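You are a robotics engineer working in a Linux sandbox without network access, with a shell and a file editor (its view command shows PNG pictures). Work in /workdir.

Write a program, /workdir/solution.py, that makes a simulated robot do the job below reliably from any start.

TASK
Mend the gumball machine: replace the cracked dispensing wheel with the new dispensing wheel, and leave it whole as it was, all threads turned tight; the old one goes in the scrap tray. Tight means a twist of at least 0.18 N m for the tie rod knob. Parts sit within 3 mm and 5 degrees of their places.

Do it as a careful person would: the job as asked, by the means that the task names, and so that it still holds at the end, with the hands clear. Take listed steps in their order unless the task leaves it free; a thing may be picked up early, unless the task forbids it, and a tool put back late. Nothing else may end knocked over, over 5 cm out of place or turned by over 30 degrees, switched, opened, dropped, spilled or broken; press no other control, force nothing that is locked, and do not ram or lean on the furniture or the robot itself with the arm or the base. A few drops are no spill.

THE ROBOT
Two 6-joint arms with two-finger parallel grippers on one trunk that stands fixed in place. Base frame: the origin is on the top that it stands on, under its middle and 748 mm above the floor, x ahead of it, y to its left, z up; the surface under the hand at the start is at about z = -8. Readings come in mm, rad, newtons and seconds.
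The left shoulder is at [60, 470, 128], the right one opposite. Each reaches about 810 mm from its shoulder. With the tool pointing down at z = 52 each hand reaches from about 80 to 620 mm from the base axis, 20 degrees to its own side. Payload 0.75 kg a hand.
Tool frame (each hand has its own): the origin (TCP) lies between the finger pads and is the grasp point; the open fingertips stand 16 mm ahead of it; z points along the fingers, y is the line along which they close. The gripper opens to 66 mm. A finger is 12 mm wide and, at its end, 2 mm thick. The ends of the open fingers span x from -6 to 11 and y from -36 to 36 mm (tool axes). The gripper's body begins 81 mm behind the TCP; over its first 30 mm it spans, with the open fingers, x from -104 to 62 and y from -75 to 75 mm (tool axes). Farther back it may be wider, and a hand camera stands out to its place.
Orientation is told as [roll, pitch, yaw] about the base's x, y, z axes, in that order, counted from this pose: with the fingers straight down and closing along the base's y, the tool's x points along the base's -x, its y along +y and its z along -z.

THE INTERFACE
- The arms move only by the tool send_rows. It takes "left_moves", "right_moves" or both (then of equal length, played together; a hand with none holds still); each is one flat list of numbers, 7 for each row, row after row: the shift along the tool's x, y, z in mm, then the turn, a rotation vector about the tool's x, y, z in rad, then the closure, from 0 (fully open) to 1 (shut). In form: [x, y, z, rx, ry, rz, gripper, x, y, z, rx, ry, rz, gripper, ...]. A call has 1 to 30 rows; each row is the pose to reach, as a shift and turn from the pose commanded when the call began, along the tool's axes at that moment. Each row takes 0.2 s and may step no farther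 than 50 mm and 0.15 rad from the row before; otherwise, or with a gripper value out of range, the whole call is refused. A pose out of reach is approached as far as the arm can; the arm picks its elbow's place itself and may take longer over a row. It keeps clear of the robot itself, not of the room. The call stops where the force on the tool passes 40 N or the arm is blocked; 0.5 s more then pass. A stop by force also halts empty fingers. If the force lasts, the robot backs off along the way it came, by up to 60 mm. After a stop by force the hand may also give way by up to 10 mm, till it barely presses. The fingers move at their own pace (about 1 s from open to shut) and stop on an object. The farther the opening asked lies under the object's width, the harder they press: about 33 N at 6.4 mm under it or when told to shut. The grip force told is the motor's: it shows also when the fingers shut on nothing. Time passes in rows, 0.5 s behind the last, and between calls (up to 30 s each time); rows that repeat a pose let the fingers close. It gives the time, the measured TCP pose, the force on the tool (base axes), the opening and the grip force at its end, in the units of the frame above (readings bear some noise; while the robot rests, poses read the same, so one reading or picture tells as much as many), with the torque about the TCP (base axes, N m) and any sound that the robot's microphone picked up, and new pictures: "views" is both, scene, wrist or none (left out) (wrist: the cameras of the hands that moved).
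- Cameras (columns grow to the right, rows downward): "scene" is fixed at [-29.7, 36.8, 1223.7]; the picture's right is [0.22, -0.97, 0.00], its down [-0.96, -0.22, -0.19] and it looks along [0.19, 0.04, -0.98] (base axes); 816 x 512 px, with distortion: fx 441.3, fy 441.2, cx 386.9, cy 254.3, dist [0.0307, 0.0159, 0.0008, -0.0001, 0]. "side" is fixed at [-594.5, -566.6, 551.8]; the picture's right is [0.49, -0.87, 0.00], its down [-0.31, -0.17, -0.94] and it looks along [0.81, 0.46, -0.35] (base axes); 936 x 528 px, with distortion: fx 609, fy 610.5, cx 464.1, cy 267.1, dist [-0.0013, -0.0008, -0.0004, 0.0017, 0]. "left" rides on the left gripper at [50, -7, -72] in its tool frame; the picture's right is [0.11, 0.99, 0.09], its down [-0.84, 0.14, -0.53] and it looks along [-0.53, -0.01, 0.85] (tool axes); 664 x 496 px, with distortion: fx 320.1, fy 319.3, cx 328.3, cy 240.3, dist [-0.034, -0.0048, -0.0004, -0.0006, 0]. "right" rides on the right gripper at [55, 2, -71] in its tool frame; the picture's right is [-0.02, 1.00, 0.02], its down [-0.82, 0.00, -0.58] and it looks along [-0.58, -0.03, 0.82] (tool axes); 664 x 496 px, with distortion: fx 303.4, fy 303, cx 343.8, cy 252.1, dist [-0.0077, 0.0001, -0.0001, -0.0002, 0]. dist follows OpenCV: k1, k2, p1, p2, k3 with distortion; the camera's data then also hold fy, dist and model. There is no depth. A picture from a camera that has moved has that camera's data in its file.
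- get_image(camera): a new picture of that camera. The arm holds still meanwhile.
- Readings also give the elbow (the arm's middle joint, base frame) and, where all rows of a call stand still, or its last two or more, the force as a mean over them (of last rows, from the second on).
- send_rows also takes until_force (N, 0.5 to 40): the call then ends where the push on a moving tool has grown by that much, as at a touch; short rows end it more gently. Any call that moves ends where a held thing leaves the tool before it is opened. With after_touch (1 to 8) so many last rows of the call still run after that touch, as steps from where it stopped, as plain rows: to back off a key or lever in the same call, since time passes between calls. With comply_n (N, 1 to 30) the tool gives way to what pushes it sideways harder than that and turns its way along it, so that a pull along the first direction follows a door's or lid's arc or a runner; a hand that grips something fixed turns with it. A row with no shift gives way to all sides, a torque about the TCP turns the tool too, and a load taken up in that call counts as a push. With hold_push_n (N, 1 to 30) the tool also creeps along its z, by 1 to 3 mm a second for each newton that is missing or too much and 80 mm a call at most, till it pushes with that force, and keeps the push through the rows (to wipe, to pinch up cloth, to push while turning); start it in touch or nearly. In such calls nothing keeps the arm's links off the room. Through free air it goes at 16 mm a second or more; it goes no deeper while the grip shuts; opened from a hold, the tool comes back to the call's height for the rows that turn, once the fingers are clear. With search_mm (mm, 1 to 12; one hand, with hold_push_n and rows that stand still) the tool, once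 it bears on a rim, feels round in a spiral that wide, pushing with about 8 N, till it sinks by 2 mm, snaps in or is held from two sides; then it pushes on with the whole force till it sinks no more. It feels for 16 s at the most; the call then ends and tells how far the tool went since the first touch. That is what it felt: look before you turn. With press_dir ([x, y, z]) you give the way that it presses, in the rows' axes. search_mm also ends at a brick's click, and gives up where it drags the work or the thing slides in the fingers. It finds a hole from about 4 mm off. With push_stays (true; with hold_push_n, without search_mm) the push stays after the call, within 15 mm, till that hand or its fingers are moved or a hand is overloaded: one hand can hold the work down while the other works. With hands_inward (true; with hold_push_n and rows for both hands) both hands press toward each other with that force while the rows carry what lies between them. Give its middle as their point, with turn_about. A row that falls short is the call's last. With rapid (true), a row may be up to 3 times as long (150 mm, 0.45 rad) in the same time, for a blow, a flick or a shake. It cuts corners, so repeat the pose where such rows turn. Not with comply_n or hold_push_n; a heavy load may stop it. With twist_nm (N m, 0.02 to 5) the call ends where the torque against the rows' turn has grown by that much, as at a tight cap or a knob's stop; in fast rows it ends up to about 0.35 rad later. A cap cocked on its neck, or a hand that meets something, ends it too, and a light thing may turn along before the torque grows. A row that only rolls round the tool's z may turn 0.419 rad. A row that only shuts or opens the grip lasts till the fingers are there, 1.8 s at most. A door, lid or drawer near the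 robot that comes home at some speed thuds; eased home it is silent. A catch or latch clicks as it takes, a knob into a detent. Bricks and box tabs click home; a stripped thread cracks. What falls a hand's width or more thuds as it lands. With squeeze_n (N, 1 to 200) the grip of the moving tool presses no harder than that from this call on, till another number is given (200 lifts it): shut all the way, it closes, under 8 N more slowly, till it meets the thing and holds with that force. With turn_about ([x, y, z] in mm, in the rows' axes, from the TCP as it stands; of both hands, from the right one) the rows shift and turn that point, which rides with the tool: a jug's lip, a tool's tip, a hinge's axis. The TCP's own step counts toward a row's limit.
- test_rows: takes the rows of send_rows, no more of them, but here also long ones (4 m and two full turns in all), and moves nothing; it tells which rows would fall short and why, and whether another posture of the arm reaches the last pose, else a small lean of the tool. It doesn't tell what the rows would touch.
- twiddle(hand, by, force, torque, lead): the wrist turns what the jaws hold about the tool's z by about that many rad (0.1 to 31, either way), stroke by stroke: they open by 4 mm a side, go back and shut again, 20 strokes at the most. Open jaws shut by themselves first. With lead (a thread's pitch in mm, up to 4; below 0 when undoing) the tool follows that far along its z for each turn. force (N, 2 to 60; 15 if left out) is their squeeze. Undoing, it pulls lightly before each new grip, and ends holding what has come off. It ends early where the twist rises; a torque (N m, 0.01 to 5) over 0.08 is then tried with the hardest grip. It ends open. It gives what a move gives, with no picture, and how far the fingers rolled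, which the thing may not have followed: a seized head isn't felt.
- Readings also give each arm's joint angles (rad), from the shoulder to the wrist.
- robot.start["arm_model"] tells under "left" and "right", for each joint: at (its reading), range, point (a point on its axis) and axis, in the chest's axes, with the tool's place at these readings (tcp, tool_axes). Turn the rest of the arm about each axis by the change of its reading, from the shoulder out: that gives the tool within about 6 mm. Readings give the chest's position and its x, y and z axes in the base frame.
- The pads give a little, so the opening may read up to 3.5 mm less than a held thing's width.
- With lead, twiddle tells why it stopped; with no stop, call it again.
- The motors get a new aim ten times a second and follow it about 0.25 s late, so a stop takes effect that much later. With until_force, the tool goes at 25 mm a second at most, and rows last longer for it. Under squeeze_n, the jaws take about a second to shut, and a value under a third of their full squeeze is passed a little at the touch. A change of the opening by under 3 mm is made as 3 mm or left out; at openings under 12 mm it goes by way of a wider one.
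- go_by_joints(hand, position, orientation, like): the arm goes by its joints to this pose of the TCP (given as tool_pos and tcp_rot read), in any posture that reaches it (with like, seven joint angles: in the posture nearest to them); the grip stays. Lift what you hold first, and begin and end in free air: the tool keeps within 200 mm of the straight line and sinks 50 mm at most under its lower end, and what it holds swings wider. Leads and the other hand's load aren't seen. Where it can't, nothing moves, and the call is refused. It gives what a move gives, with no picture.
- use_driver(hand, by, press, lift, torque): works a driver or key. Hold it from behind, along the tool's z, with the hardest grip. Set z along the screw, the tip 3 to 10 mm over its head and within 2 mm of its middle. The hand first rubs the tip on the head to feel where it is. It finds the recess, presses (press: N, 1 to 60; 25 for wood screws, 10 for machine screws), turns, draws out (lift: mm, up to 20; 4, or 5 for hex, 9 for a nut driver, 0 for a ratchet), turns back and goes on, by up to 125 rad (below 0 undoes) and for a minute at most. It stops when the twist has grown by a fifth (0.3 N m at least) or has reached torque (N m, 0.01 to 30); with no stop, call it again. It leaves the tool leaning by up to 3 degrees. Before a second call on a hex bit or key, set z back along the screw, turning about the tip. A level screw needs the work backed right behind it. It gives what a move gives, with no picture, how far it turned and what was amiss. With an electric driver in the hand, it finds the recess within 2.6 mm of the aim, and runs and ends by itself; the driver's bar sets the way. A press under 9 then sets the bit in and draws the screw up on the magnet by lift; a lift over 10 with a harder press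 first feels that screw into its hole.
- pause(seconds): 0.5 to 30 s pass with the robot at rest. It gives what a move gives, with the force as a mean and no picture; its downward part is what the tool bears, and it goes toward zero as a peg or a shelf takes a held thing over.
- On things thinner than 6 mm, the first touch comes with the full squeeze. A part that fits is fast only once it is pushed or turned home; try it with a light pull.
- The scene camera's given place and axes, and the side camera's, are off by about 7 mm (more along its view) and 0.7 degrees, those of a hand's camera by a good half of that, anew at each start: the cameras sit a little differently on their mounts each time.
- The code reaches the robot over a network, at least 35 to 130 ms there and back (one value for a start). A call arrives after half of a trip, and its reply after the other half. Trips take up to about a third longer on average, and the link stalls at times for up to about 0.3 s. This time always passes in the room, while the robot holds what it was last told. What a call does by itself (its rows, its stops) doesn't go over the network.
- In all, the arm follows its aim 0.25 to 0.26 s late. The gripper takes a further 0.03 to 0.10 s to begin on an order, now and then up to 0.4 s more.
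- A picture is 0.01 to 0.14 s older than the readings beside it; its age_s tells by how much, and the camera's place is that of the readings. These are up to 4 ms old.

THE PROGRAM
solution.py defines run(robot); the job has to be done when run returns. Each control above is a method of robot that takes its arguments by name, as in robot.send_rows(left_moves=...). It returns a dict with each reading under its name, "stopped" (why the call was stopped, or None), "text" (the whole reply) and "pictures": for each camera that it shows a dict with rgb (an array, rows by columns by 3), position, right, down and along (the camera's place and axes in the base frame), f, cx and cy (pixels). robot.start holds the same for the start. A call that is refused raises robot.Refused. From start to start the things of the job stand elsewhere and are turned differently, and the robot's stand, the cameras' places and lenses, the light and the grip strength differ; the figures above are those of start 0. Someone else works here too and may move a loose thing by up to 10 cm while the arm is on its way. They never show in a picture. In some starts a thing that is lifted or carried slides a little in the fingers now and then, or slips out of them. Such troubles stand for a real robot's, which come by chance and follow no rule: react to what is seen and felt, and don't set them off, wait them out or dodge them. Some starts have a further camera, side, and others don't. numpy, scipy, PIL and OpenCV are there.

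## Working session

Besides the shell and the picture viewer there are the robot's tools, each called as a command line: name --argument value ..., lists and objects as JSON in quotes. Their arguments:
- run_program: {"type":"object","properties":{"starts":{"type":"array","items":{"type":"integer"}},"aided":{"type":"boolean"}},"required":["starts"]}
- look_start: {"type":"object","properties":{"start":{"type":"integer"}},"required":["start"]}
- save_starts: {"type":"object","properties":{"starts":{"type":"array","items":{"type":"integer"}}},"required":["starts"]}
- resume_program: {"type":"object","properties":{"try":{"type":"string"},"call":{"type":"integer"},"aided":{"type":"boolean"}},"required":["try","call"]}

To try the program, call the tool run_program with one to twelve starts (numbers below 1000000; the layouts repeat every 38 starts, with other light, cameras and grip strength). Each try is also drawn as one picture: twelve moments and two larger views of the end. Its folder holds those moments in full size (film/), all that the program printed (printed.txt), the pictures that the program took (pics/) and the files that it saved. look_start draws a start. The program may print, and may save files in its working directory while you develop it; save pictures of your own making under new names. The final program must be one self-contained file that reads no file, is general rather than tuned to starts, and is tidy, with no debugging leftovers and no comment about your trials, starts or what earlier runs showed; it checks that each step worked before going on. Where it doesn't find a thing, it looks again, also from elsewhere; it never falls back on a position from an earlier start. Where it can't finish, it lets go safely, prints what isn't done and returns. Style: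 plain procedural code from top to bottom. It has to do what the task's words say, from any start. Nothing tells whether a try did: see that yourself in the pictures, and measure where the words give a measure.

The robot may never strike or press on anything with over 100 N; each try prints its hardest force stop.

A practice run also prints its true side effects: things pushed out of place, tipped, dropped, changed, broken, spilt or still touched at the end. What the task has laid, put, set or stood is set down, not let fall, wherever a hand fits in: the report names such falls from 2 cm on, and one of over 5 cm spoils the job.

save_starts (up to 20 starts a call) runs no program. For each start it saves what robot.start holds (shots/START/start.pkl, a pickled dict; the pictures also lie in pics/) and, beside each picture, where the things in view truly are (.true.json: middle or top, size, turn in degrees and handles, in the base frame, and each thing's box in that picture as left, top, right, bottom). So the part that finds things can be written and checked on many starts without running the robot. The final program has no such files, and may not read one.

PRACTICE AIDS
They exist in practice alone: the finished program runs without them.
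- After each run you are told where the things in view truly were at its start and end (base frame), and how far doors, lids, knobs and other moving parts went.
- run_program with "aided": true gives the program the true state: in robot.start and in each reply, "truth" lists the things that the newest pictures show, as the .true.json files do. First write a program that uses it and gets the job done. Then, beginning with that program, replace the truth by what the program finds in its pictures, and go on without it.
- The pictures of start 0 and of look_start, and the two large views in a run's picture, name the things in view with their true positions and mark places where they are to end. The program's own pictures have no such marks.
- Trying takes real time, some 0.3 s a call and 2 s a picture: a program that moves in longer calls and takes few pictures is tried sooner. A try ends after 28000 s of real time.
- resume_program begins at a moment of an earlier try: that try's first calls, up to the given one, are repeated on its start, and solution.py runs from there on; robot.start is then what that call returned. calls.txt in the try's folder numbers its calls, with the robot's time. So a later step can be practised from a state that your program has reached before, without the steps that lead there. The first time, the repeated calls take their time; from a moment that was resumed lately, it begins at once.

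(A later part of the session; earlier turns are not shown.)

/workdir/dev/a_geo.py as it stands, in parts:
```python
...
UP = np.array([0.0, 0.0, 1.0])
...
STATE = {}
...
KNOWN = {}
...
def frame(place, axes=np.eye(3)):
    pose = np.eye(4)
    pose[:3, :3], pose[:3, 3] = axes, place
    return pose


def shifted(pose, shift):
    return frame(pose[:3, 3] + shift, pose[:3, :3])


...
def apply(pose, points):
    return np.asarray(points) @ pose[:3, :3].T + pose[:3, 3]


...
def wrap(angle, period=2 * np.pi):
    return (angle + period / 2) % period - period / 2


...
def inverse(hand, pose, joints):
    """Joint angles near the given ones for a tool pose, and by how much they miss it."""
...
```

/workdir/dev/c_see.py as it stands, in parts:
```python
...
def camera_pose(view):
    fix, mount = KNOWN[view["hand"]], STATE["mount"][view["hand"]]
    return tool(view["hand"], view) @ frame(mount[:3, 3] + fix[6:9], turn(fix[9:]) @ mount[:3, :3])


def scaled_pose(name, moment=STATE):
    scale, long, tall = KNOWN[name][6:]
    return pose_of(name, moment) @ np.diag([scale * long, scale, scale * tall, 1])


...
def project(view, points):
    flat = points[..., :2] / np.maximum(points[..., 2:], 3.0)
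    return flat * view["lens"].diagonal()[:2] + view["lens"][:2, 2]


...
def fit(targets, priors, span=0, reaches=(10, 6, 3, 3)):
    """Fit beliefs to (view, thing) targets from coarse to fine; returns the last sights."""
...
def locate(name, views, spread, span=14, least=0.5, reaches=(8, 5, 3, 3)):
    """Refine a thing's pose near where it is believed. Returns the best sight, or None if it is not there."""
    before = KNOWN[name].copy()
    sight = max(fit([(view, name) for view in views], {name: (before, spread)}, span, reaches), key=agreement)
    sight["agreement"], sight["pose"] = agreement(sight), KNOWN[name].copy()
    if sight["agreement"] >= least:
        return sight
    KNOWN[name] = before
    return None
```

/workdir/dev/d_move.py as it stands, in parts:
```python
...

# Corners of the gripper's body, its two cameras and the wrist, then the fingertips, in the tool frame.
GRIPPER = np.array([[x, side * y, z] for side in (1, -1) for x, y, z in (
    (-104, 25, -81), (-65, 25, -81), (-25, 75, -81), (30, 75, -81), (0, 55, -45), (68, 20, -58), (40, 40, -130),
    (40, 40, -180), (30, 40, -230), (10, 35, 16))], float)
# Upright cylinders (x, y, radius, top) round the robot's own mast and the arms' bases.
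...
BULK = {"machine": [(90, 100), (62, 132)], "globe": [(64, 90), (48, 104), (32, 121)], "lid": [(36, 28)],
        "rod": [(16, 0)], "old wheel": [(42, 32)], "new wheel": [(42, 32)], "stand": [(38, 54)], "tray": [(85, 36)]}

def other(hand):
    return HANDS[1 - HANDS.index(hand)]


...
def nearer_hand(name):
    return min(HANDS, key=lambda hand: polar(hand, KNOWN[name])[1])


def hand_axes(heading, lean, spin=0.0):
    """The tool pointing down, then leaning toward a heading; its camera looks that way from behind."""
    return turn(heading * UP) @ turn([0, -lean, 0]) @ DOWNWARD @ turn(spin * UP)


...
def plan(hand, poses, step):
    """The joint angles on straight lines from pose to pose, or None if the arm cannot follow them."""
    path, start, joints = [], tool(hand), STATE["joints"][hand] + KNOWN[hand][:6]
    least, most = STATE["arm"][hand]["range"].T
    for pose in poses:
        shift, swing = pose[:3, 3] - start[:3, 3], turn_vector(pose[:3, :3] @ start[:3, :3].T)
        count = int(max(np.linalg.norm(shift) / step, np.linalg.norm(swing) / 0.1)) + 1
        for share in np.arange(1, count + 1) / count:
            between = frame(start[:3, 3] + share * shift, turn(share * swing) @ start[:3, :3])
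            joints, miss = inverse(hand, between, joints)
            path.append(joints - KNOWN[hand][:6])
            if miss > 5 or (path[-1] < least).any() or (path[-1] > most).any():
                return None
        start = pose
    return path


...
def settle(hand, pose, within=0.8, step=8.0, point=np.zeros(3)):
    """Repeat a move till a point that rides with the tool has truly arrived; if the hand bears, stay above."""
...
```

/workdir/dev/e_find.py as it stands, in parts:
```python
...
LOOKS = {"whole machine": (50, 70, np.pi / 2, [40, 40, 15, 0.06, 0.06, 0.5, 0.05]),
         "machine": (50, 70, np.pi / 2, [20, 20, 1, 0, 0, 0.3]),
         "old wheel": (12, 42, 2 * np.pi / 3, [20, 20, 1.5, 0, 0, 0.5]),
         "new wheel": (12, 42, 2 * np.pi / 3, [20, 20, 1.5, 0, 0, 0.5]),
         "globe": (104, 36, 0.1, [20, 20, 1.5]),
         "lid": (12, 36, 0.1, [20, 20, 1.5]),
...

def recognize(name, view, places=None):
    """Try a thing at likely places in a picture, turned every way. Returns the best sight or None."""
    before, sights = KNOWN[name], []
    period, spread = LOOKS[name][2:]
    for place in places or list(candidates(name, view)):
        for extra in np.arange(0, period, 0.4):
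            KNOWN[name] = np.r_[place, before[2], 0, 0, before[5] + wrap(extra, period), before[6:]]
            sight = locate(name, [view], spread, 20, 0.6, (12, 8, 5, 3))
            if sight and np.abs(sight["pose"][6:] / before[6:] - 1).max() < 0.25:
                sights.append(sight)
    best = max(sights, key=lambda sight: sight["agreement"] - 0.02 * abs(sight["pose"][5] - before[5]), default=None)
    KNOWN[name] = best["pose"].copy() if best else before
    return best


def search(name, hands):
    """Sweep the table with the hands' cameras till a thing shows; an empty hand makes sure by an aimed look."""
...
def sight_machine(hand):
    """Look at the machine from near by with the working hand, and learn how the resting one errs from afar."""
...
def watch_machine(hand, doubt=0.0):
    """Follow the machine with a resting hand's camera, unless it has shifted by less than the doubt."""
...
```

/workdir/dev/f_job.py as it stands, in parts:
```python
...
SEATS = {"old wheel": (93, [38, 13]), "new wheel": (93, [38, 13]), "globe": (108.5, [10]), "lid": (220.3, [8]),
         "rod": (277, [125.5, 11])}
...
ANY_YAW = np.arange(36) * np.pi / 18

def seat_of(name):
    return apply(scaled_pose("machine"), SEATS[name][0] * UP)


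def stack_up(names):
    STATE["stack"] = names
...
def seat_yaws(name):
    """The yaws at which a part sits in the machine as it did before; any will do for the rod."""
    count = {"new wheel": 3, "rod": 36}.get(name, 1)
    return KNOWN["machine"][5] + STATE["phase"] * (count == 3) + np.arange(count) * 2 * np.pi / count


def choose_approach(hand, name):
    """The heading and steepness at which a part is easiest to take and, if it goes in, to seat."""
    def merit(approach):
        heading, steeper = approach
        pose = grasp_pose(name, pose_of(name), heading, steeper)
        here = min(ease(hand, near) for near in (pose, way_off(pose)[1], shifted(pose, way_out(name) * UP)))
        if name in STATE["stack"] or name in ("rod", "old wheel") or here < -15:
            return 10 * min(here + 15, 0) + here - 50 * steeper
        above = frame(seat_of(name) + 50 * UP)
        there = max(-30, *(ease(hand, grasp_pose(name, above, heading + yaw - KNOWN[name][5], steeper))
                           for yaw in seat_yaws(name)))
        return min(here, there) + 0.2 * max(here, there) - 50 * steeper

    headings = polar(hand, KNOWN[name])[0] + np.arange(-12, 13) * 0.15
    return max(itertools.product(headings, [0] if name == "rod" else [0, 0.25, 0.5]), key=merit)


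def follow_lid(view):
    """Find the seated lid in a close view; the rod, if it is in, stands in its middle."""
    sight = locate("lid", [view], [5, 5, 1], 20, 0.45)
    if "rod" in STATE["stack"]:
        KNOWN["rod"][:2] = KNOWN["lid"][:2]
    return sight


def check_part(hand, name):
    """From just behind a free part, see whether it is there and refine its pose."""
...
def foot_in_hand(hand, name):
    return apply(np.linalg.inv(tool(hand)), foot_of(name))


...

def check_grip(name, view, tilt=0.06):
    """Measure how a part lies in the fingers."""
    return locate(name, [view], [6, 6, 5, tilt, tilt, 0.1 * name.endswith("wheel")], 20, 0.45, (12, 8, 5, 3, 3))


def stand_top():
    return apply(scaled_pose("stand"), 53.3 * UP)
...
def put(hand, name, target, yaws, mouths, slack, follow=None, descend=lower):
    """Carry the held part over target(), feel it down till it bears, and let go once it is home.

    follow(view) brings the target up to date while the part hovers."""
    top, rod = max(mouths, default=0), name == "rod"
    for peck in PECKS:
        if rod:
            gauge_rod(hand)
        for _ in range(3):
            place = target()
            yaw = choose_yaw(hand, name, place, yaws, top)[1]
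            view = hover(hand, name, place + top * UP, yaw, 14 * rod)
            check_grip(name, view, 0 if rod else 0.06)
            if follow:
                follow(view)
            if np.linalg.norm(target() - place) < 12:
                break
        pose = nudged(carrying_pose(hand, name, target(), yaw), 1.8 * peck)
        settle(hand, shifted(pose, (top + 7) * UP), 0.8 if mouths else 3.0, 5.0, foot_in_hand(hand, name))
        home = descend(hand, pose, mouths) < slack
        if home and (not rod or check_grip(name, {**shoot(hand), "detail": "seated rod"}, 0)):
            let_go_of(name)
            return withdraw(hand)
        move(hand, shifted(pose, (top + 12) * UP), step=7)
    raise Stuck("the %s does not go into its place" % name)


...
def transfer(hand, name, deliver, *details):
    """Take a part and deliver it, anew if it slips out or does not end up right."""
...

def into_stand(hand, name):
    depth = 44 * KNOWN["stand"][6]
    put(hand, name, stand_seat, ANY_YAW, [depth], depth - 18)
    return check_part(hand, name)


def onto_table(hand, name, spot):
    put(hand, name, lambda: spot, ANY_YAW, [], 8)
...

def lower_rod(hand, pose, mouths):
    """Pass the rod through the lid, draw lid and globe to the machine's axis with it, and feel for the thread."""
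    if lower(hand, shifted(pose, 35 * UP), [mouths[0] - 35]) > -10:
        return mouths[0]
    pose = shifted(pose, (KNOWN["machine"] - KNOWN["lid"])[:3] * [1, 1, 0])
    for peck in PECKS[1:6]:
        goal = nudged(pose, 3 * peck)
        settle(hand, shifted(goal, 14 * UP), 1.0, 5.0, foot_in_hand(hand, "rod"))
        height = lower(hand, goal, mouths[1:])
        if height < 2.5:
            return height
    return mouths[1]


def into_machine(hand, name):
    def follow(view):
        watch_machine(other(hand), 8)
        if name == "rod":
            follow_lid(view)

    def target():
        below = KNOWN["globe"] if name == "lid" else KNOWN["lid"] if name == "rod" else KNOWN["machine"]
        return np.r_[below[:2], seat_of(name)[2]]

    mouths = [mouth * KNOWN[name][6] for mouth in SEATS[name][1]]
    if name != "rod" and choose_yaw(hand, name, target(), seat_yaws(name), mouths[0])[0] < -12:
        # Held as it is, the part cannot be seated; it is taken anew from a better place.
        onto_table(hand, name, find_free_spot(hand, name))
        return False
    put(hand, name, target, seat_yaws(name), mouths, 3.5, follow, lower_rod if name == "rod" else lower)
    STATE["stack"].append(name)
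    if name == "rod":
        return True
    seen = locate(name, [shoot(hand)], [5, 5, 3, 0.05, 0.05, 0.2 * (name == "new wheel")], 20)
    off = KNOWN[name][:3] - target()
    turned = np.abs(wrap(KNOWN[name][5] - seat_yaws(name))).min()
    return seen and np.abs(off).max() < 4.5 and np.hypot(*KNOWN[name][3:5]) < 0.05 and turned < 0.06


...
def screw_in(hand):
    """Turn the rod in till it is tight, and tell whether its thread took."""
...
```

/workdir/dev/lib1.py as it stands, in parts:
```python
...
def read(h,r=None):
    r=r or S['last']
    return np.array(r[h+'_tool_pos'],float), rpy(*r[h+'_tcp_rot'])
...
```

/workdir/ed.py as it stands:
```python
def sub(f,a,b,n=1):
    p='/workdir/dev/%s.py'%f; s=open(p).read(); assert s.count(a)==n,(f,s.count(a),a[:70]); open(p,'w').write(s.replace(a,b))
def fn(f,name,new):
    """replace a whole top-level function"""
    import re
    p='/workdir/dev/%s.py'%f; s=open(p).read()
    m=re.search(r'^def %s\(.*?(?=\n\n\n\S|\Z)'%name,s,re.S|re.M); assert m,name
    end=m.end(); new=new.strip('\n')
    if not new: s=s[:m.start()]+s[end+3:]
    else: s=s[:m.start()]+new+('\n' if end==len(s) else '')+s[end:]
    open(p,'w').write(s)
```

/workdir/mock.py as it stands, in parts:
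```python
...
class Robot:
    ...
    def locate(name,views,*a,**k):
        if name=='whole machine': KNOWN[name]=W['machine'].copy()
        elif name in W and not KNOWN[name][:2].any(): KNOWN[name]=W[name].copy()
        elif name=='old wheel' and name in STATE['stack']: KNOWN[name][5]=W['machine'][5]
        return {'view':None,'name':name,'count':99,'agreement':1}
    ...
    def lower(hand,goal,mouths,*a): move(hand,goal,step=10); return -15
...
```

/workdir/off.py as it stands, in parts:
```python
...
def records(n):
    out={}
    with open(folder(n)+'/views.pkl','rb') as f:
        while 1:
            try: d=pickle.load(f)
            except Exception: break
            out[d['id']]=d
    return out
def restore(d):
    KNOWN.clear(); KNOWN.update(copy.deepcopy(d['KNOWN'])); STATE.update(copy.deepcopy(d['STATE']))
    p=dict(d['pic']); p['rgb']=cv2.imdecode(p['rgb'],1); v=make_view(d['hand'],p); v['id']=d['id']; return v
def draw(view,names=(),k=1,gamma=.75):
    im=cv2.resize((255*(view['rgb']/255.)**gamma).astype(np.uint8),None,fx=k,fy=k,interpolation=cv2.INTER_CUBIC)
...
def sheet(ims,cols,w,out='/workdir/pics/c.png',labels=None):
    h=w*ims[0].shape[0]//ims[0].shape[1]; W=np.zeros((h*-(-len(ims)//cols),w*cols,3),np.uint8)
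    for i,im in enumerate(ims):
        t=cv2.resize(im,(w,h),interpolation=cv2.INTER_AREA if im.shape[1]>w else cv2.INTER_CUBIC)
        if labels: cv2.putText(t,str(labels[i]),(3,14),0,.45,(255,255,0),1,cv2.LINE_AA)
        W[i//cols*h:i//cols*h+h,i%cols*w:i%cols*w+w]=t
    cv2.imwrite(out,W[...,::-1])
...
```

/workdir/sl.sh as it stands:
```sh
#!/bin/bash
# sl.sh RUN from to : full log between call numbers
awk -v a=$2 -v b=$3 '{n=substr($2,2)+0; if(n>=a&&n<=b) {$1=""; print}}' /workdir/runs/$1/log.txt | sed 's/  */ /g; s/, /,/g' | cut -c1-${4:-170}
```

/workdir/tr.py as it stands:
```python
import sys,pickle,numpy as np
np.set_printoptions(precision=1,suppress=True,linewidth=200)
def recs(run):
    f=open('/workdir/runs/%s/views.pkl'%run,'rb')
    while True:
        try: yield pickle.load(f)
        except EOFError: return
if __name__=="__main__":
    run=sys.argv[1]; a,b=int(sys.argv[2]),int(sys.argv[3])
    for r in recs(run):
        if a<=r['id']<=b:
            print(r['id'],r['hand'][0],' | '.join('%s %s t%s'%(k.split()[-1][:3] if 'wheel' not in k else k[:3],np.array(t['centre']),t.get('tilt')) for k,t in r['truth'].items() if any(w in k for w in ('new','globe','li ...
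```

View /workdir/pics/c.png

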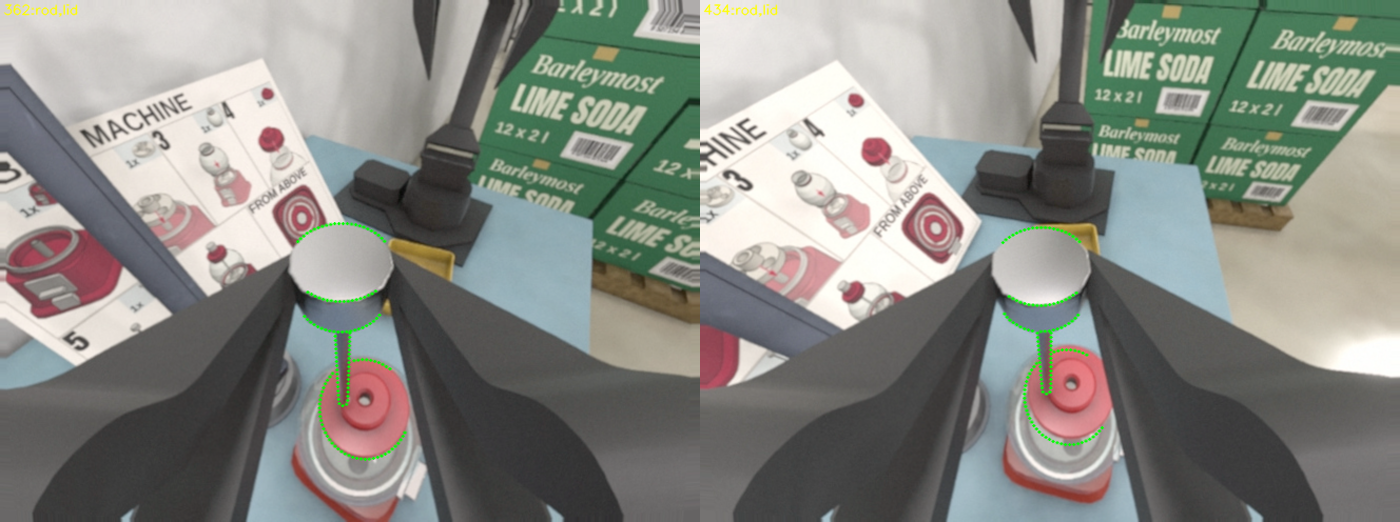

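```bash
cd /workdir && cat > t_ax.py <<'E'
import sys,glob,tr,re,numpy as np
def vec(s): return np.array([float(x) for x in s.split()])
for d in sorted(glob.glob('/workdir/runs/02[45]_*')):
    L=open(d+'/log.txt').read()
    m=re.search(r'#(\d+)\s+into_machine\(\w+ rod',L)
    if not m: continue
    R={r['id']:r for r in tr.recs(d.split('/')[-1])}
    t=re.search(r'take\(\w+ rod\).*?locate\(lid v(\d+).*?\[(.*?)\|.*?ERR \[(.*?)\].*?locate\(rod.*?\[(.*?)\|.*?ERR \[(.*?)\]',L,re.S)
    r=R[int(t[1])]; T=r['truth']; K=r['KNOWN']; c=lambda k:np.array(T[k]['centre'][:2])
    s=K['machine'][6]; z0=vec(t[4])[2]-K['machine'][2]-277*s
    a='take: true lid-wheel %s bel lid-mach %s rodz %.1f (true %d)'%(c('machine lid')-c('cracked dispensing wheel'),(vec(t[2])-K['machine'][:3])[:2].round(1),z0,T['tie rod knob']['centre'][2])
    L2=L[m.start():]; e=re.search(r'into_machine -> True',L2); seg=L2[:e.start()]
    lid=re.findall(r'locate\(lid v(\d+).*?\[(.*?)\|.*?ERR \[(.*?)\]',seg)[0]; r=R[int(lid[0])]; T=r['truth']
    need=c('new dispensing wheel')+vec(lid[2])[:2]-r['KNOWN']['machine'][:2]
    rod=re.findall(r'locate\(rod v(\d+).*?\[(.*?)\|',seg)[-1]
    print(d[-11:],a,'| need',need.round(1),'lower',re.findall(r'lower -> (\S+)',seg)[-1],'seen z %.1f'%(vec(rod[1])[2]-r['KNOWN']['machine'][2]-277*s),'(true %d)'%R[int(rod[0])]['truth']['tie rod knob']['centre'][2])
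E
python3 t_ax.py
```

```text
024_start11 take: true lid-wheel [0. 0.] bel lid-mach [ 0.  -0.2] rodz -1.2 (true 186) | need [ 0.6 -0.5] lower -2.11 seen z -1.1 (true 186)
024_start12 take: true lid-wheel [0. 0.] bel lid-mach [-0.4  1.1] rodz -0.8 (true 194) | need [-1. -2.] lower -0.72 seen z -0.2 (true 194)
024_start19 take: true lid-wheel [1. 1.] bel lid-mach [-0.1  0. ] rodz -2.2 (true 180) | need [0.7 1.1] lower -2.59 seen z -2.8 (true 180)
024_start21 take: true lid-wheel [1. 0.] bel lid-mach [ 0.4 -1. ] rodz 0.0 (true 176) | need [ 1.1 -2.2] lower -0.90 seen z -0.9 (true 176)
024_start22 take: true lid-wheel [ 1. -1.] bel lid-mach [-0.1 -0.5] rodz 0.2 (true 178) | need [ 0.4 -1.5] lower 0.00 seen z -0.3 (true 178)
024_start24 take: true lid-wheel [0. 1.] bel lid-mach [0.3 1.9] rodz -2.9 (true 192) | need [ 0.9 -0.2] lower -2.12 seen z -2.2 (true 192)
024_start27 take: true lid-wheel [0. 1.] bel lid-mach [-1.  -2.4] rodz -0.4 (true 166) | need [-2.  -2.5] lower -0.38 seen z -1.0 (true 166)
024_start37 take: true lid-wheel [0. 0.] bel lid-mach [-0.3  0.2] rodz 0.5 (true 185) | need [ 0.8 -1. ] lower 0.47 seen z 0.0 (true 185)
/024_start4 take: true lid-wheel [1. 1.] bel lid-mach [-0.5  0.6] rodz -0.4 (true 188) | need [ 0.  -2.8] lower -1.27 seen z -1.4 (true 188)
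/024_start7 take: true lid-wheel [1. 0.] bel lid-mach [ 1.2 -1.3] rodz -0.7 (true 191) | need [ 0.8 -2.7] lower -1.51 seen z -1.6 (true 191)
/024_start8 take: true lid-wheel [ 0. -1.] bel lid-mach [-0.5 -0.2] rodz -2.2 (true 167) | need [ 0.4 -1.7] lower 3.44 seen z 3.6 (true 173)
/024_start9 take: true lid-wheel [ 0. -1.] bel lid-mach [-1.2 -0.1] rodz -0.1 (true 179) | need [1.1 0.5] lower 0.13 seen z -0.3 (true 179)
025_start16 take: true lid-wheel [0. 0.] bel lid-mach [-0.3 -0.5] rodz -0.5 (true 190) | need [-0.  -0.1] lower -0.33 seen z -0.3 (true 190)
025_start17 take: true lid-wheel [0. 0.] bel lid-mach [-1.6 -0.9] rodz 1.3 (true 184) | need [-1.2 -1.8] lower 0.48 seen z 0.8 (true 184)
/025_start2 take: true lid-wheel [ 0. -1.] bel lid-mach [-0.7 -0.9] rodz -1.5 (true 181) | need [ 0.5 -1.6] lower -2.44 seen z -2.7 (true 181)
025_start25 take: true lid-wheel [0. 0.] bel lid-mach [-0.3 -1.8] rodz -0.4 (true 185) | need [-0.3 -2.4] lower -0.71 seen z -0.7 (true 185)
025_start29 take: true lid-wheel [0. 0.] bel lid-mach [-1.   1.5] rodz -1.8 (true 169) | need [0.3 1.6] lower -1.71 seen z -2.1 (true 169)
/025_start3 take: true lid-wheel [0. 0.] bel lid-mach [ 0.2 -1. ] rodz 0.5 (true 176) | need [-1.8 -0.3] lower 0.15 seen z 0.4 (true 176)
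025_start30 take: true lid-wheel [ 1. -1.] bel lid-mach [ 0.6 -0.9] rodz -0.9 (true 171) | need [ 0.7 -1.8] lower -1.27 seen z -1.6 (true 171)
/025_start5 take: true lid-wheel [0. 0.] bel lid-mach [-2.1 -1. ] rodz -0.1 (true 189) | need [-3.5 -1.9] lower -0.43 seen z -0.2 (true 189)
```

```bash
cd /workdir && ./sl.sh 025_start28 299 313 230; ./sl.sh 025_start33 208 218 230; python3 - <<'E'
import tr
for run,a in (('025_start28',310),('025_start33',215),('021_start31',222)):
    for r in tr.recs(run):
        if r['id']>=a and 'machine globe' in r['truth']: t=r['truth']['machine globe']; print(run,r['id'],round(r['STATE']['reading']['clock']),t['centre'],t['size'],t['yaw'],t['tilt'])
E
python3 off.py 025_start28 2 600 317 321; cp pics/c.png pics/c1.png; python3 off.py 025_start33 2 600 232 234;  python3 -c "
import cv2,numpy as np; cv2.imwrite('pics/c.png',np.vstack([cv2.imread('pics/c1.png'),cv2.imread('pics/c.png')]))"
```

```text
 #299 . l n14 P[214.7 220.6 144.8] h-0.68 l0.45 F[0.9,-0.6,2.5] T[0.04,0.04,-0.01] gap 65.5 gf 0
 #300 recognize(globe v300 ) -> sight(0.67 n155) [240.1 198.1 -3.8 | 0.0 0.0 29.8 | 0.913 1.00 1.00] ERR [-0.9 0.1 0.4] yaw -59.0 tilt 0
 #300 settle(left P[226.4 209.3 118. ] h-0.69 l0.45 2.00)
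 #301 . l n4 P[226.5 209.7 113.8] h-0.68 l0.45 F[-1.1,-0.8,2.2] T[0.07,0.03,0.01] gap 65.5 gf 0
 #302 . l n1 P[226. 211.5 115. ] h-0.68 l0.43 F[-1.7,2.0,-2.6] T[-0.04,-0.03,0.02] gap 65.5 gf 0
 #303 . l n1 P[226. 209.5 116.3] h-0.68 l0.44 F[-0.3,0.1,-3.0] T[0.05,0.03,0.06] gap 65.5 gf 0
 #303 settle(left P[239.5 198.6 112. ] h-0.69 l0.45 1.10 5.00)
 #304 . l n4 P[239.2 199.7 112. ] h-0.70 l0.45 F[-2.9,2.7,-0.5] T[0.07,0.01,0.08] gap 65.5 gf 0
 #305 . l n1 P[239.2 199. 112.1] h-0.69 l0.45 F[-1.9,3.0,-1.6] T[0.04,0.03,0.0] gap 65.5 gf 0
 #306 . l n1 P[240.3 198.3 112.8] h-0.68 l0.45 F[-0.5,1.4,-0.3] T[0.09,0.06,0.04] gap 56.2 gf 33
 #306 lift(left globe)
 #307 . l n3 P[239.7 199.9 124.3] h-0.68 l0.44 F[-0.4,0.6,-5.5] T[-0.07,-0.04,-0.02] gap 56.2 gf 33
 #307 into_machine(left globe)
 #307 put(left globe [0.22] 3.50 )
 #307 travel(left P[187.9 -0.2 236.7] h-0.98 l0.45)
 #308 . l n13 P[240.2 197.9 261.9] h-0.69 l0.46 F[0.3,-0.7,0.8] T[0.07,0.07,0.0] gap 0.0 gf 26 !! ['stopped in row 5 (left hand): the held thing left the tool; the commanded pose is now the measured one']
 #308 recover(left globe)
 #309 . l n1 P[239.7 197.6 261.8] h-0.69 l0.46 F[-0.8,-0.2,-1.3] T[-0.03,-0.02,0.01] gap 65.9 gf 0
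 #310 . l n8 P[213.9 219.6 296.6] h-0.69 l0.46 F[2.1,-2.7,2.5] T[-0.04,0.02,-0.03] gap 65.9 gf 0
 #310 take(left globe)
 #310 travel(left P[212.7 220. 146. ] h-0.69 l0.45)
 #311 . l n7 P[211.9 219.9 146.7] h-0.68 l0.45 F[0.1,0.4,3.0] T[0.07,0.06,-0.04] gap 65.9 gf 0
 #312 recognize(globe v312 ) -> None [240.4 197.4 -4.9 | 0.0 0.0 29.2 | 0.913 1.00 1.00] ERR [98.4 83.4 3.4] yaw -42.0 tilt 118
 #312 find_again(left globe)
 #312 sight_machine(left)
 #313 watch_machine(right) -> sight(0.83 n71) [187.6 -0.1 -5.2 | 0.0 0.0 12.0 | 0.913 1.00 1.00]
 #313 travel(left P[178.5 82.6 174. ] h-1.31 l0.30)
 #208 . l n4 P[144.8 23.6 226.9] h-1.38 l0.45 F[-1.2,-1.2,2.6] T[0.1,-0.01,0.06] gap 66.0 gf 0
 #208 settle(left P[147.3 6.1 222.8] h-1.39 l0.45 1.10 5.00)
 #209 . l n4 P[148.1 8.4 218.9] h-1.39 l0.44 F[0.2,4.4,-2.0] T[0.06,0.0,-0.03] gap 66.0 gf 0
 #210 . l n1 P[146.8 5.4 222.9] h-1.39 l0.45 F[-0.7,6.5,-2.5] T[0.0,-0.07,-0.03] gap 66.0 gf 0
 #211 . l n1 P[146.2 4.5 223. ] h-1.38 l0.45 F[-0.7,6.3,0.2] T[-0.06,0.07,-0.02] gap 58.0 gf 34
 #211 lift(left globe)
 #212 . l n4 P[146.1 4.9 243.4] h-1.38 l0.44 F[-0.4,0.6,-3.7] T[-0.04,-0.04,0.0] gap 58.0 gf 34
 #212 onto_table(left globe [320. 160. -2.42])
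 #212 put(left globe 8)
 #212 travel(left P[319.3 158.6 135. ] h-0.85 l0.45)
 #213 . l n16 P[309.5 144.3 284.6] h-0.89 l0.45 F[-1.2,1.3,-0.7] T[-0.08,-0.04,0.05] gap 0.0 gf 23 !! ['heard: thud','stopped in row 11 (left hand): the held thing left the tool; the commanded pose is now the measured one']
 #213 recover(left globe)
 #214 . l n1 P[310.2 144.5 284.9] h-0.89 l0.46 F[0.8,-0.4,0.1] T[-0.05,0.03,-0.03] gap 66.0 gf 0
 #215 . l n8 P[287.3 171. 318.3] h-0.89 l0.45 F[3.2,-3.7,2.4] T[-0.03,-0.04,-0.06] gap 66.0 gf 0
 #215 take(left globe)
 #215 travel(left P[288. 172.8 152.7] h-0.92 l0.45)
 #216 . l n7 P[287.4 172. 153.2] h-0.92 l0.45 F[-0.9,-0.9,1.6] T[0.04,-0.01,0.01] gap 66.0 gf 0
 #217 recognize(globe v217 ) -> None [309.8 144.4 -2.4 | 0.0 0.0 37.7 | 0.955 1.00 1.00] ERR [-187.2 11.4 0.4] yaw -107.0 tilt 180
 #217 find_again(left globe)
 #217 sight_machine(left)
 #218 watch_machine(right) -> sight(0.88 n84) [147.5 3.4 -2.3 | 0.0 0.0 8.8 | 0.955 1.00 1.00]
 #218 travel(left P[145.2 75.2 193.9] h-1.39 l0.30)
025_start28 312 441 [142.0, 114.0, 47.0] [115.0, 112.0, 111.0] -42.0 118
025_start28 313 441 [142.0, 114.0, 47.0] [115.0, 112.0, 111.0] -42.0 118
025_start28 315 445 [142.0, 114.0, 47.0] [115.0, 112.0, 111.0] -42.0 118
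025_start28 317 448 [142.0, 114.0, 47.0] [115.0, 112.0, 111.0] -42.0 118
025_start28 319 451 [142.0, 114.0, 47.0] [115.0, 112.0, 111.0] -42.0 118
025_start28 321 455 [142.0, 114.0, 47.0] [115.0, 112.0, 111.0] -42.0 118
025_start28 323 460 [142.0, 114.0, 47.0] [115.0, 112.0, 111.0] -42.0 118
025_start28 325 463 [142.0, 114.0, 47.0] [115.0, 112.0, 111.0] -42.0 118
025_start28 327 465 [142.0, 114.0, 47.0] [115.0, 112.0, 111.0] -42.0 118
025_start28 329 468 [142.0, 114.0, 47.0] [115.0, 112.0, 111.0] -42.0 118
025_start33 217 293 [497.0, 133.0, 55.0] [120.0, 117.0, 116.0] -107.0 180
025_start33 218 293 [497.0, 133.0, 55.0] [120.0, 117.0, 116.0] -107.0 180
025_start33 220 296 [497.0, 133.0, 55.0] [120.0, 117.0, 116.0] -107.0 180
025_start33 222 299 [497.0, 133.0, 55.0] [120.0, 117.0, 116.0] -107.0 180
025_start33 224 302 [497.0, 133.0, 55.0] [120.0, 117.0, 116.0] -107.0 180
025_start33 226 305 [497.0, 133.0, 55.0] [120.0, 117.0, 116.0] -107.0 180
025_start33 228 310 [497.0, 133.0, 55.0] [120.0, 117.0, 116.0] -107.0 180
025_start33 230 312 [497.0, 133.0, 55.0] [120.0, 117.0, 116.0] -107.0 180
025_start33 232 314 [497.0, 133.0, 55.0] [120.0, 117.0, 116.0] -107.0 180
025_start33 234 317 [497.0, 133.0, 55.0] [120.0, 117.0, 116.0] -107.0 180
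021_start31 223 300 [76.0, 74.0, 53.0] [107.0, 104.0, 103.0] 160.0 129
021_start31 228 306 [81.0, 94.0, 41.0] [107.0, 104.0, 103.0] -177.0 118
021_start31 229 306 [81.0, 94.0, 41.0] [107.0, 104.0, 103.0] -177.0 118
021_start31 231 309 [81.0, 94.0, 41.0] [107.0, 104.0, 103.0] -177.0 118
021_start31 233 311 [81.0, 94.0, 41.0] [107.0, 104.0, 103.0] -177.0 118
021_start31 235 314 [81.0, 94.0, 41.0] [107.0, 104.0, 103.0] -177.0 118
021_start31 237 318 [81.0, 94.0, 41.0] [107.0, 104.0, 103.0] -177.0 118
021_start31 239 320 [81.0, 94.0, 41.0] [107.0, 104.0, 103.0] -177.0 118
021_start31 241 322 [81.0, 94.0, 41.0] [107.0, 104.0, 103.0] -177.0 118
021_start31 243 325 [81.0, 94.0, 41.0] [107.0, 104.0, 103.0] -177.0 118
021_start31 245 327 [81.0, 94.0, 41.0] [107.0, 104.0, 103.0] -177.0 118
```

View /workdir/pics/c.png

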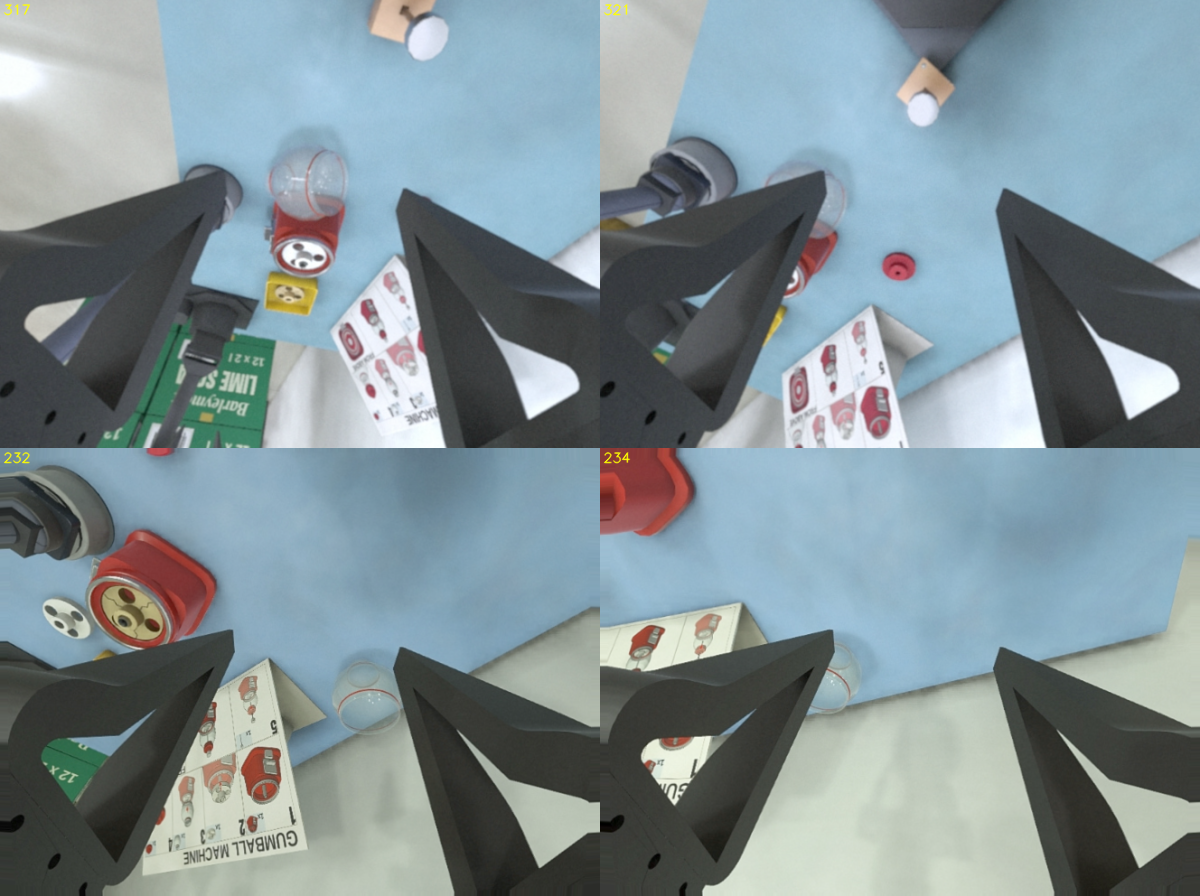

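```bash
cd /workdir && cat > slips.py <<'E'
import glob,re,tr,numpy as np
n=0
for d in sorted(glob.glob('runs/0[12][0-9]_*'))+sorted(glob.glob('runs/0[3-9][0-9]_*')):
    try: L=open(d+'/log.txt').read().split('\n')
    except: continue
    n+=1
    for i,l in enumerate(L):
        m=re.search(r'recover\((\w+) ([a-z ]+)\)',l)
        if m:
            j=max(k for k in range(i) if re.search(r'(into_\w+|onto_table|lift)\(',L[k]))
            nxt=[x for x in L[i:] if re.search(r'(recognize|locate)\(%s'%m[2],x)][0]
            print(d[5:],m[2],L[j].split()[2][:12],'z',re.search(r'P\[(.*?)\]',L[i-1])[1],'->',nxt.split('ERR')[-1])
print(n)
import itertools
for d in sorted(glob.glob('runs/02[0-9]_*')):
    try: R=list(tr.recs(d[5:]))
    except: continue
    last={}
    for r in R:
        for k,t in r['truth'].items():
            c=np.array(t.get('centre',t.get('top')))
            if k in last and k!='gum scrap' and abs(c[2]-last[k][2])<2 and np.linalg.norm(c-last[k])>20 and not r['STATE']['held'] and c[2]<70:
                K=r['KNOWN']; o={a:int(np.linalg.norm(K[a][:2]-c[:2])) for a in ('machine','stand','globe','lid','tray') if a in K and a not in k.replace('machine ','')}
                print(d[5:],k,last[k][:2],c[:2],int(np.linalg.norm(c-last[k])),{a:b for a,b in o.items() if b<170})
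            last[k]=c
E
python3 slips.py
```

```text
018_start13 lid lift(left z  88.5 206.7  37.  ->  [ 2.3 -1.2 -0.7] yaw -73.0 tilt 0
018_start14 globe lift(left z 178.1  50.1 232.4 ->  [-4.7 -0.9 -0.1] yaw -102.0 tilt 0
020_start20 lid into_machine z 337.5 107.8 267.6 ->  [-8.1  6.4 -0.4] yaw -67.0 tilt 0
020_start5 new wheel into_machine z   28.5 -305.5  162.7 ->  [ 0.2 -0.2  2.3] yaw -6.0 tilt 0
021_start31 globe onto_table(l z  41.9 198.7 119.1 ->  [-37.9 103.3   5.7] yaw -177.0 tilt 118
023_start27 lid onto_table(l z 252.7 177.1 257.3 ->  [70.9 35.3  1.5] yaw -59.0 tilt 0
023_start32 lid into_machine z 359.4 157.4 157.1 ->  [ 0.4 -3.1 -0.4] yaw -66.0 tilt 0
023_start36 old wheel lift(right z 168.6 -30.5 157.8 ->  [ 0.2 -0.5  1.4] yaw -88.0 tilt 0
023_start36 globe into_machine z   0.6 203.4 260.7 ->  [2.  1.8 1.6] yaw -127.0 tilt 0
025_start28 globe into_machine z 240.2 197.9 261.9 ->  [98.4 83.4  3.4] yaw -42.0 tilt 118
025_start3 lid into_machine z  316.5 -101.4  230.2 ->  [ 4.  -3.3  0.6] yaw 74.0 tilt 0
025_start30 lid onto_table(l z 266.2  90.8 264.2 ->  [21.3 28.1  1.6] yaw 111.0 tilt 0
025_start33 globe onto_table(l z 309.5 144.3 284.6 ->  [-187.2   11.4    0.4] yaw -107.0 tilt 180
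66
020_start6 machine lid [286. 257.] [352. 199.] 87 {}
021_start6 machine lid [279. 262.] [233. 303.] 61 {'stand': 117}
023_start15 machine lid [339. 123.] [395.  64.] 81 {}
023_start26 new dispensing wheel [  27. -274.] [  44. -232.] 45 {}
023_start26 new dispensing wheel [  44. -232.] [  65. -185.] 51 {}
023_start32 machine lid [361. 162.] [365. 142.] 20 {}
023_start8 new dispensing wheel [  40. -273.] [  78. -313.] 55 {'tray': 157}
024_start19 new dispensing wheel [  46. -164.] [  87. -126.] 55 {'machine': 148, 'tray': 164}
024_start27 machine lid [285. 175.] [359. 213.] 83 {}
024_start9 machine lid [ 79. 160.] [ 29. 176.] 52 {}
025_start29 machine lid [259. 180.] [264. 251.] 71 {'stand': 111}
025_start8 machine lid [268. 156.] [215. 215.] 79 {'stand': 91}
```

```bash
cd /workdir && cat > t_g.py <<'E'
from off import *
ims=[]
for run,i in (('025_start28',312),('025_start28',315),('025_start28',317),('025_start28',325),('025_start33',232),('021_start31',231),('021_start31',233),('025_start28',300)):
    R=records(run); v=restore(R[i]); c=np.array(R[i]['truth']['machine globe']['centre'])
    p=apply(np.linalg.inv(camera_pose(v)),c); x,y=project(v,p); h=int(85*v['lens'][0,0]/max(p[2],100))
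    im=cv2.getRectSubPix(v['rgb'].astype(np.uint8),(2*h,2*h),(float(np.clip(x,0,663)),float(np.clip(y,0,495)))); ims.append(im); print(run,i,p.round(),h)
sheet(ims,4,380)
E
python3 t_g.py
```

```text
025_start28 312 [-113. -100.  149.] 174
025_start28 315 [ -11. -131.  131.] 197
025_start28 317 [  2. -76. 425.] 61
025_start28 325 [   8. -153.  339.] 76
025_start33 232 [117.  32. 462.] 53
021_start31 231 [ -90. -114.  152.] 149
021_start31 233 [-89. -32. 433.] 52
025_start28 300 [ 11. -72. 164.] 158
```

View /workdir/pics/c.png

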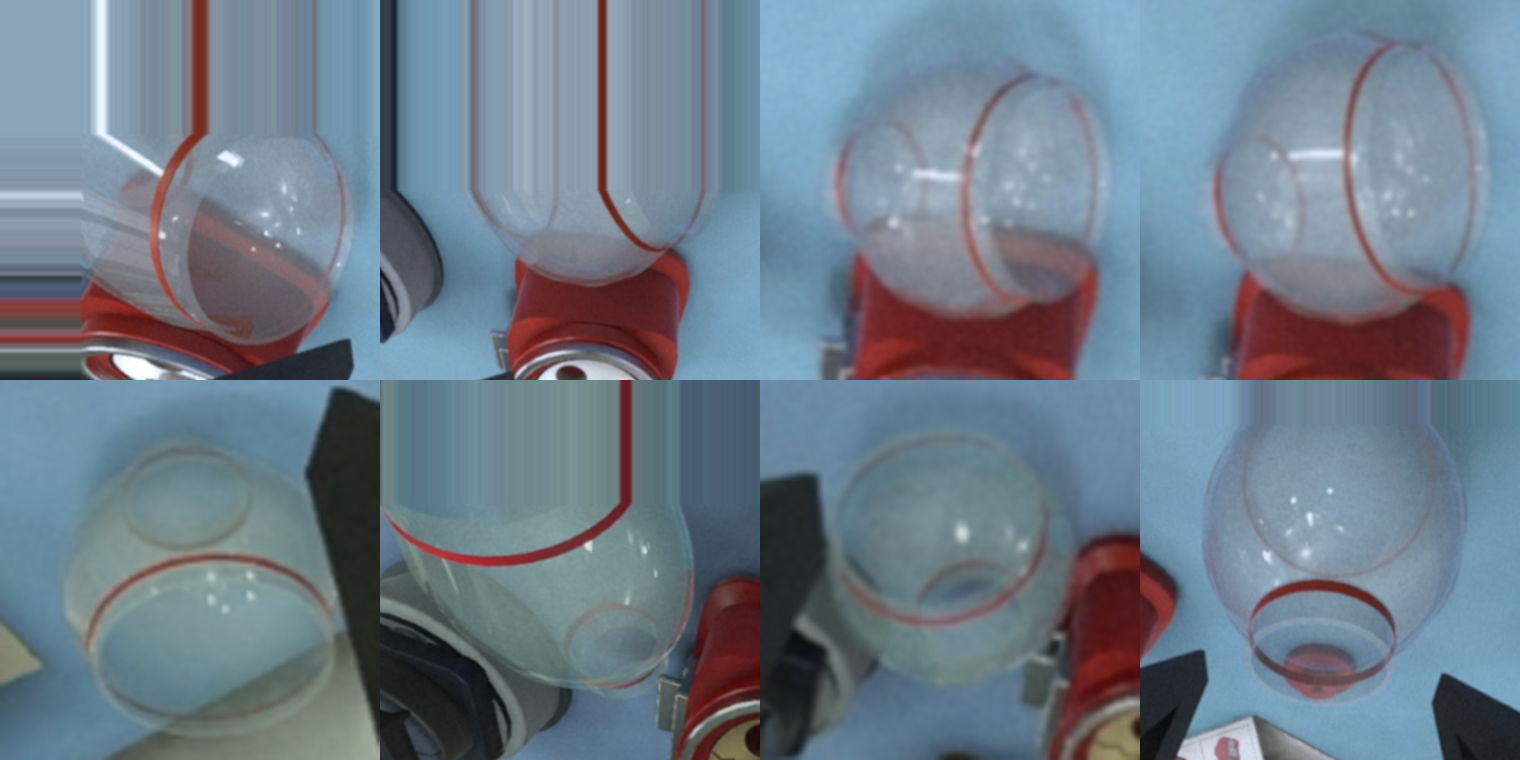

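```bash
cd /workdir && cp -r dev bak/dev_025 && python3 - <<'E'
from off import *
R=records('025_start20'); v=restore(R[162]); print(STATE['arm']['left']['range'])
p=frame([238,330.4,394.9],hand_axes(-2.2,1.22,np.pi)); print(inverse('left',p,STATE['joints']['left'])[0]-KNOWN['left'][:6])
E
cat > p2.py <<'E'
from ed import *
# A: denser gripper
sub('d_move','''# Corners of the gripper's body, its two cameras and the wrist, then the fingertips, in the tool frame.
GRIPPER = np.array([[x, side * y, z] for side in (1, -1) for x, y, z in (
    (-104, 25, -81), (-65, 25, -81), (-25, 75, -81), (30, 75, -81), (0, 55, -45), (68, 20, -58), (40, 40, -130),
    (40, 40, -180), (30, 40, -230), (10, 35, 16))], float)''','''# Points on the gripper's body, its two cameras and the wrist, then the fingertips, in the tool frame.
GRIPPER = np.array([[x, side * y, z] for side in np.linspace(-1, 1, 5) for x, y, z in (
    (-104, 25, -81), (-65, 25, -81), (-25, 75, -81), (0, 75, -81), (30, 75, -81), (0, 55, -45), (68, 20, -58),
    (40, 40, -130), (40, 40, -180), (30, 40, -230))] + [[10, 35, 16], [10, -35, 16]], float)''')
sub('d_move','"rod": [(16, 0)]','"rod": [(24, 0)]')
# B: margin at the joints' ends, second attempt
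sub('d_move','''    least, most = STATE["arm"][hand]["range"].T
''','''    least, most = STATE["arm"][hand]["range"].T
    least, most = np.minimum(least + 0.03, STATE["joints"][hand]), np.maximum(most - 0.03, STATE["joints"][hand])
''')
# E: several guesses
sub('c_see','''    KNOWN[name] = before
    return None
''','''    KNOWN[name] = before
    return None


def try_guesses(name, view, guesses, spread, least):
    """Fit a thing from several guessed poses and keep the best fit. Returns its sight or None."""
    before, sights = KNOWN[name], []
    for guess in guesses:
        KNOWN[name] = guess
        sight = locate(name, [view], spread, 20, least, (12, 8, 5, 3, 3))
        if sight and np.abs(sight["pose"][6:] / before[6:] - 1).max() < 0.25:
            sights.append(sight)
    best = max(sights, key=lambda sight: sight["agreement"] - 0.02 * abs(sight["pose"][5] - before[5]), default=None)
    KNOWN[name] = best["pose"].copy() if best else before
    return best
''')
fn('e_find','recognize','''
def recognize(name, view, places=None):
    """Try a thing at likely places in a picture, turned every way. Returns the best sight or None."""
    known, (period, spread) = KNOWN[name], LOOKS[name][2:]
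    guesses = [np.r_[place, known[2], 0, 0, known[5] + wrap(extra, period), known[6:]]
               for place in places or candidates(name, view) for extra in np.arange(0, period, 0.4)]
    return try_guesses(name, view, guesses, spread, 0.6)
''')
fn('f_job','check_grip','''
def check_grip(name, view, tilt=0.06):
    """Measure how a part lies in the fingers; it may have slid down in them."""
    guesses = [KNOWN[name] - slide * np.eye(9)[2] for slide in (0, 5, 10)]
    return try_guesses(name, view, guesses, [6, 6, 5, tilt, tilt, 0.1 * name.endswith("wheel")], 0.45)
''')
sub('f_job','''            return 10 * min(here + 15, 0) + here - 50 * steeper
''','''            return 10 * min(here + 15, 0) + here - 50 * abs(steeper)
''')
sub('f_job','max(here, there) - 50 * steeper','max(here, there) - 50 * abs(steeper)')
sub('f_job','else [0, 0.25, 0.5]), key','else [0, 0.25, 0.5, -0.25]), key')
# C, D
fn('f_job','lower_rod','''
def lower_rod(hand, pose, mouths):
    """Pass the rod through the lid, draw lid and globe to the machine's axis with it, and set it on the thread."""
    if lower(hand, shifted(pose, 35 * UP), [mouths[0] - 35]) > -10:
        return mouths[0]
    pose = shifted(pose, (seat_of("rod") - KNOWN["lid"][:3]) * [1, 1, 0])
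    settle(hand, shifted(pose, 14 * UP), 1.0, 5.0, foot_in_hand(hand, "rod"))
    return lower(hand, pose, mouths[1:])
''')
fn('f_job','seat_of','''
def seat_of(name):
    """Where a part sits in the machine; the rod's seat is corrected by where it was seen when it came out."""
    return apply(scaled_pose("machine"), SEATS[name][0] * UP) + (name == "rod") * STATE.get("rod seat", 0)
''')
fn('f_job','into_stand','''
def into_stand(hand, name):
    STATE.setdefault("rod seat", STATE["origin"][0][:3] - seat_of(name))
    depth = 44 * KNOWN["stand"][6]
    put(hand, name, stand_seat, ANY_YAW, [depth], depth - 18)
    return check_part(hand, name)
''')
sub('f_job','''def into_machine(hand, name):
    def follow(view):
        watch_machine(other(hand), 8)
        if name == "rod":
            follow_lid(view)

    def target():
        below = KNOWN["globe"] if name == "lid" else KNOWN["lid"] if name == "rod" else KNOWN["machine"]
        return np.r_[below[:2], seat_of(name)[2]]
''','''def into_machine(hand, name):
    below = {"lid": "globe", "rod": "lid"}.get(name, "machine")

    def follow(view):
        watch_machine(other(hand), 8)
        if below != "machine":
            KNOWN[below][3:5] = 0
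            locate(below, [view], [5, 5, 1], 20, 0.45)

    def target():
        return np.r_[KNOWN[below][:2], seat_of(name)[2]]
''')
sub('f_job','''    put(hand, name, target, seat_yaws(name), mouths, 3.5, follow, lower_rod if name == "rod" else lower)
''','''    slack, descend = (2.0, lower_rod) if name == "rod" else (4.0, lower)
    put(hand, name, target, seat_yaws(name), mouths, slack, follow, descend)
''')
sub('f_job','''    for _ in range(3):
        transfer(opener, "rod", into_machine)
        if screw_in(nearer_hand("machine")):
            return
        sight_machine(opener)
''','''    for _ in range(3):
        sight_machine(opener)
        transfer(opener, "rod", into_machine)
        if screw_in(nearer_hand("machine")):
            return
''')
sub('f_job','''    KNOWN.clear()
''','''    KNOWN.clear()
    STATE.clear()
''')
E
python3 p2.py
```

```text
[[-3.05  3.05]
 [-1.82  1.22]
 [ 0.03  3.11]
 [-3.05  3.05]
 [-1.83  2.2 ]
 [-3.05  3.05]]
[ 0.06 -0.23  1.69 -1.27  2.19 -1.42]
```

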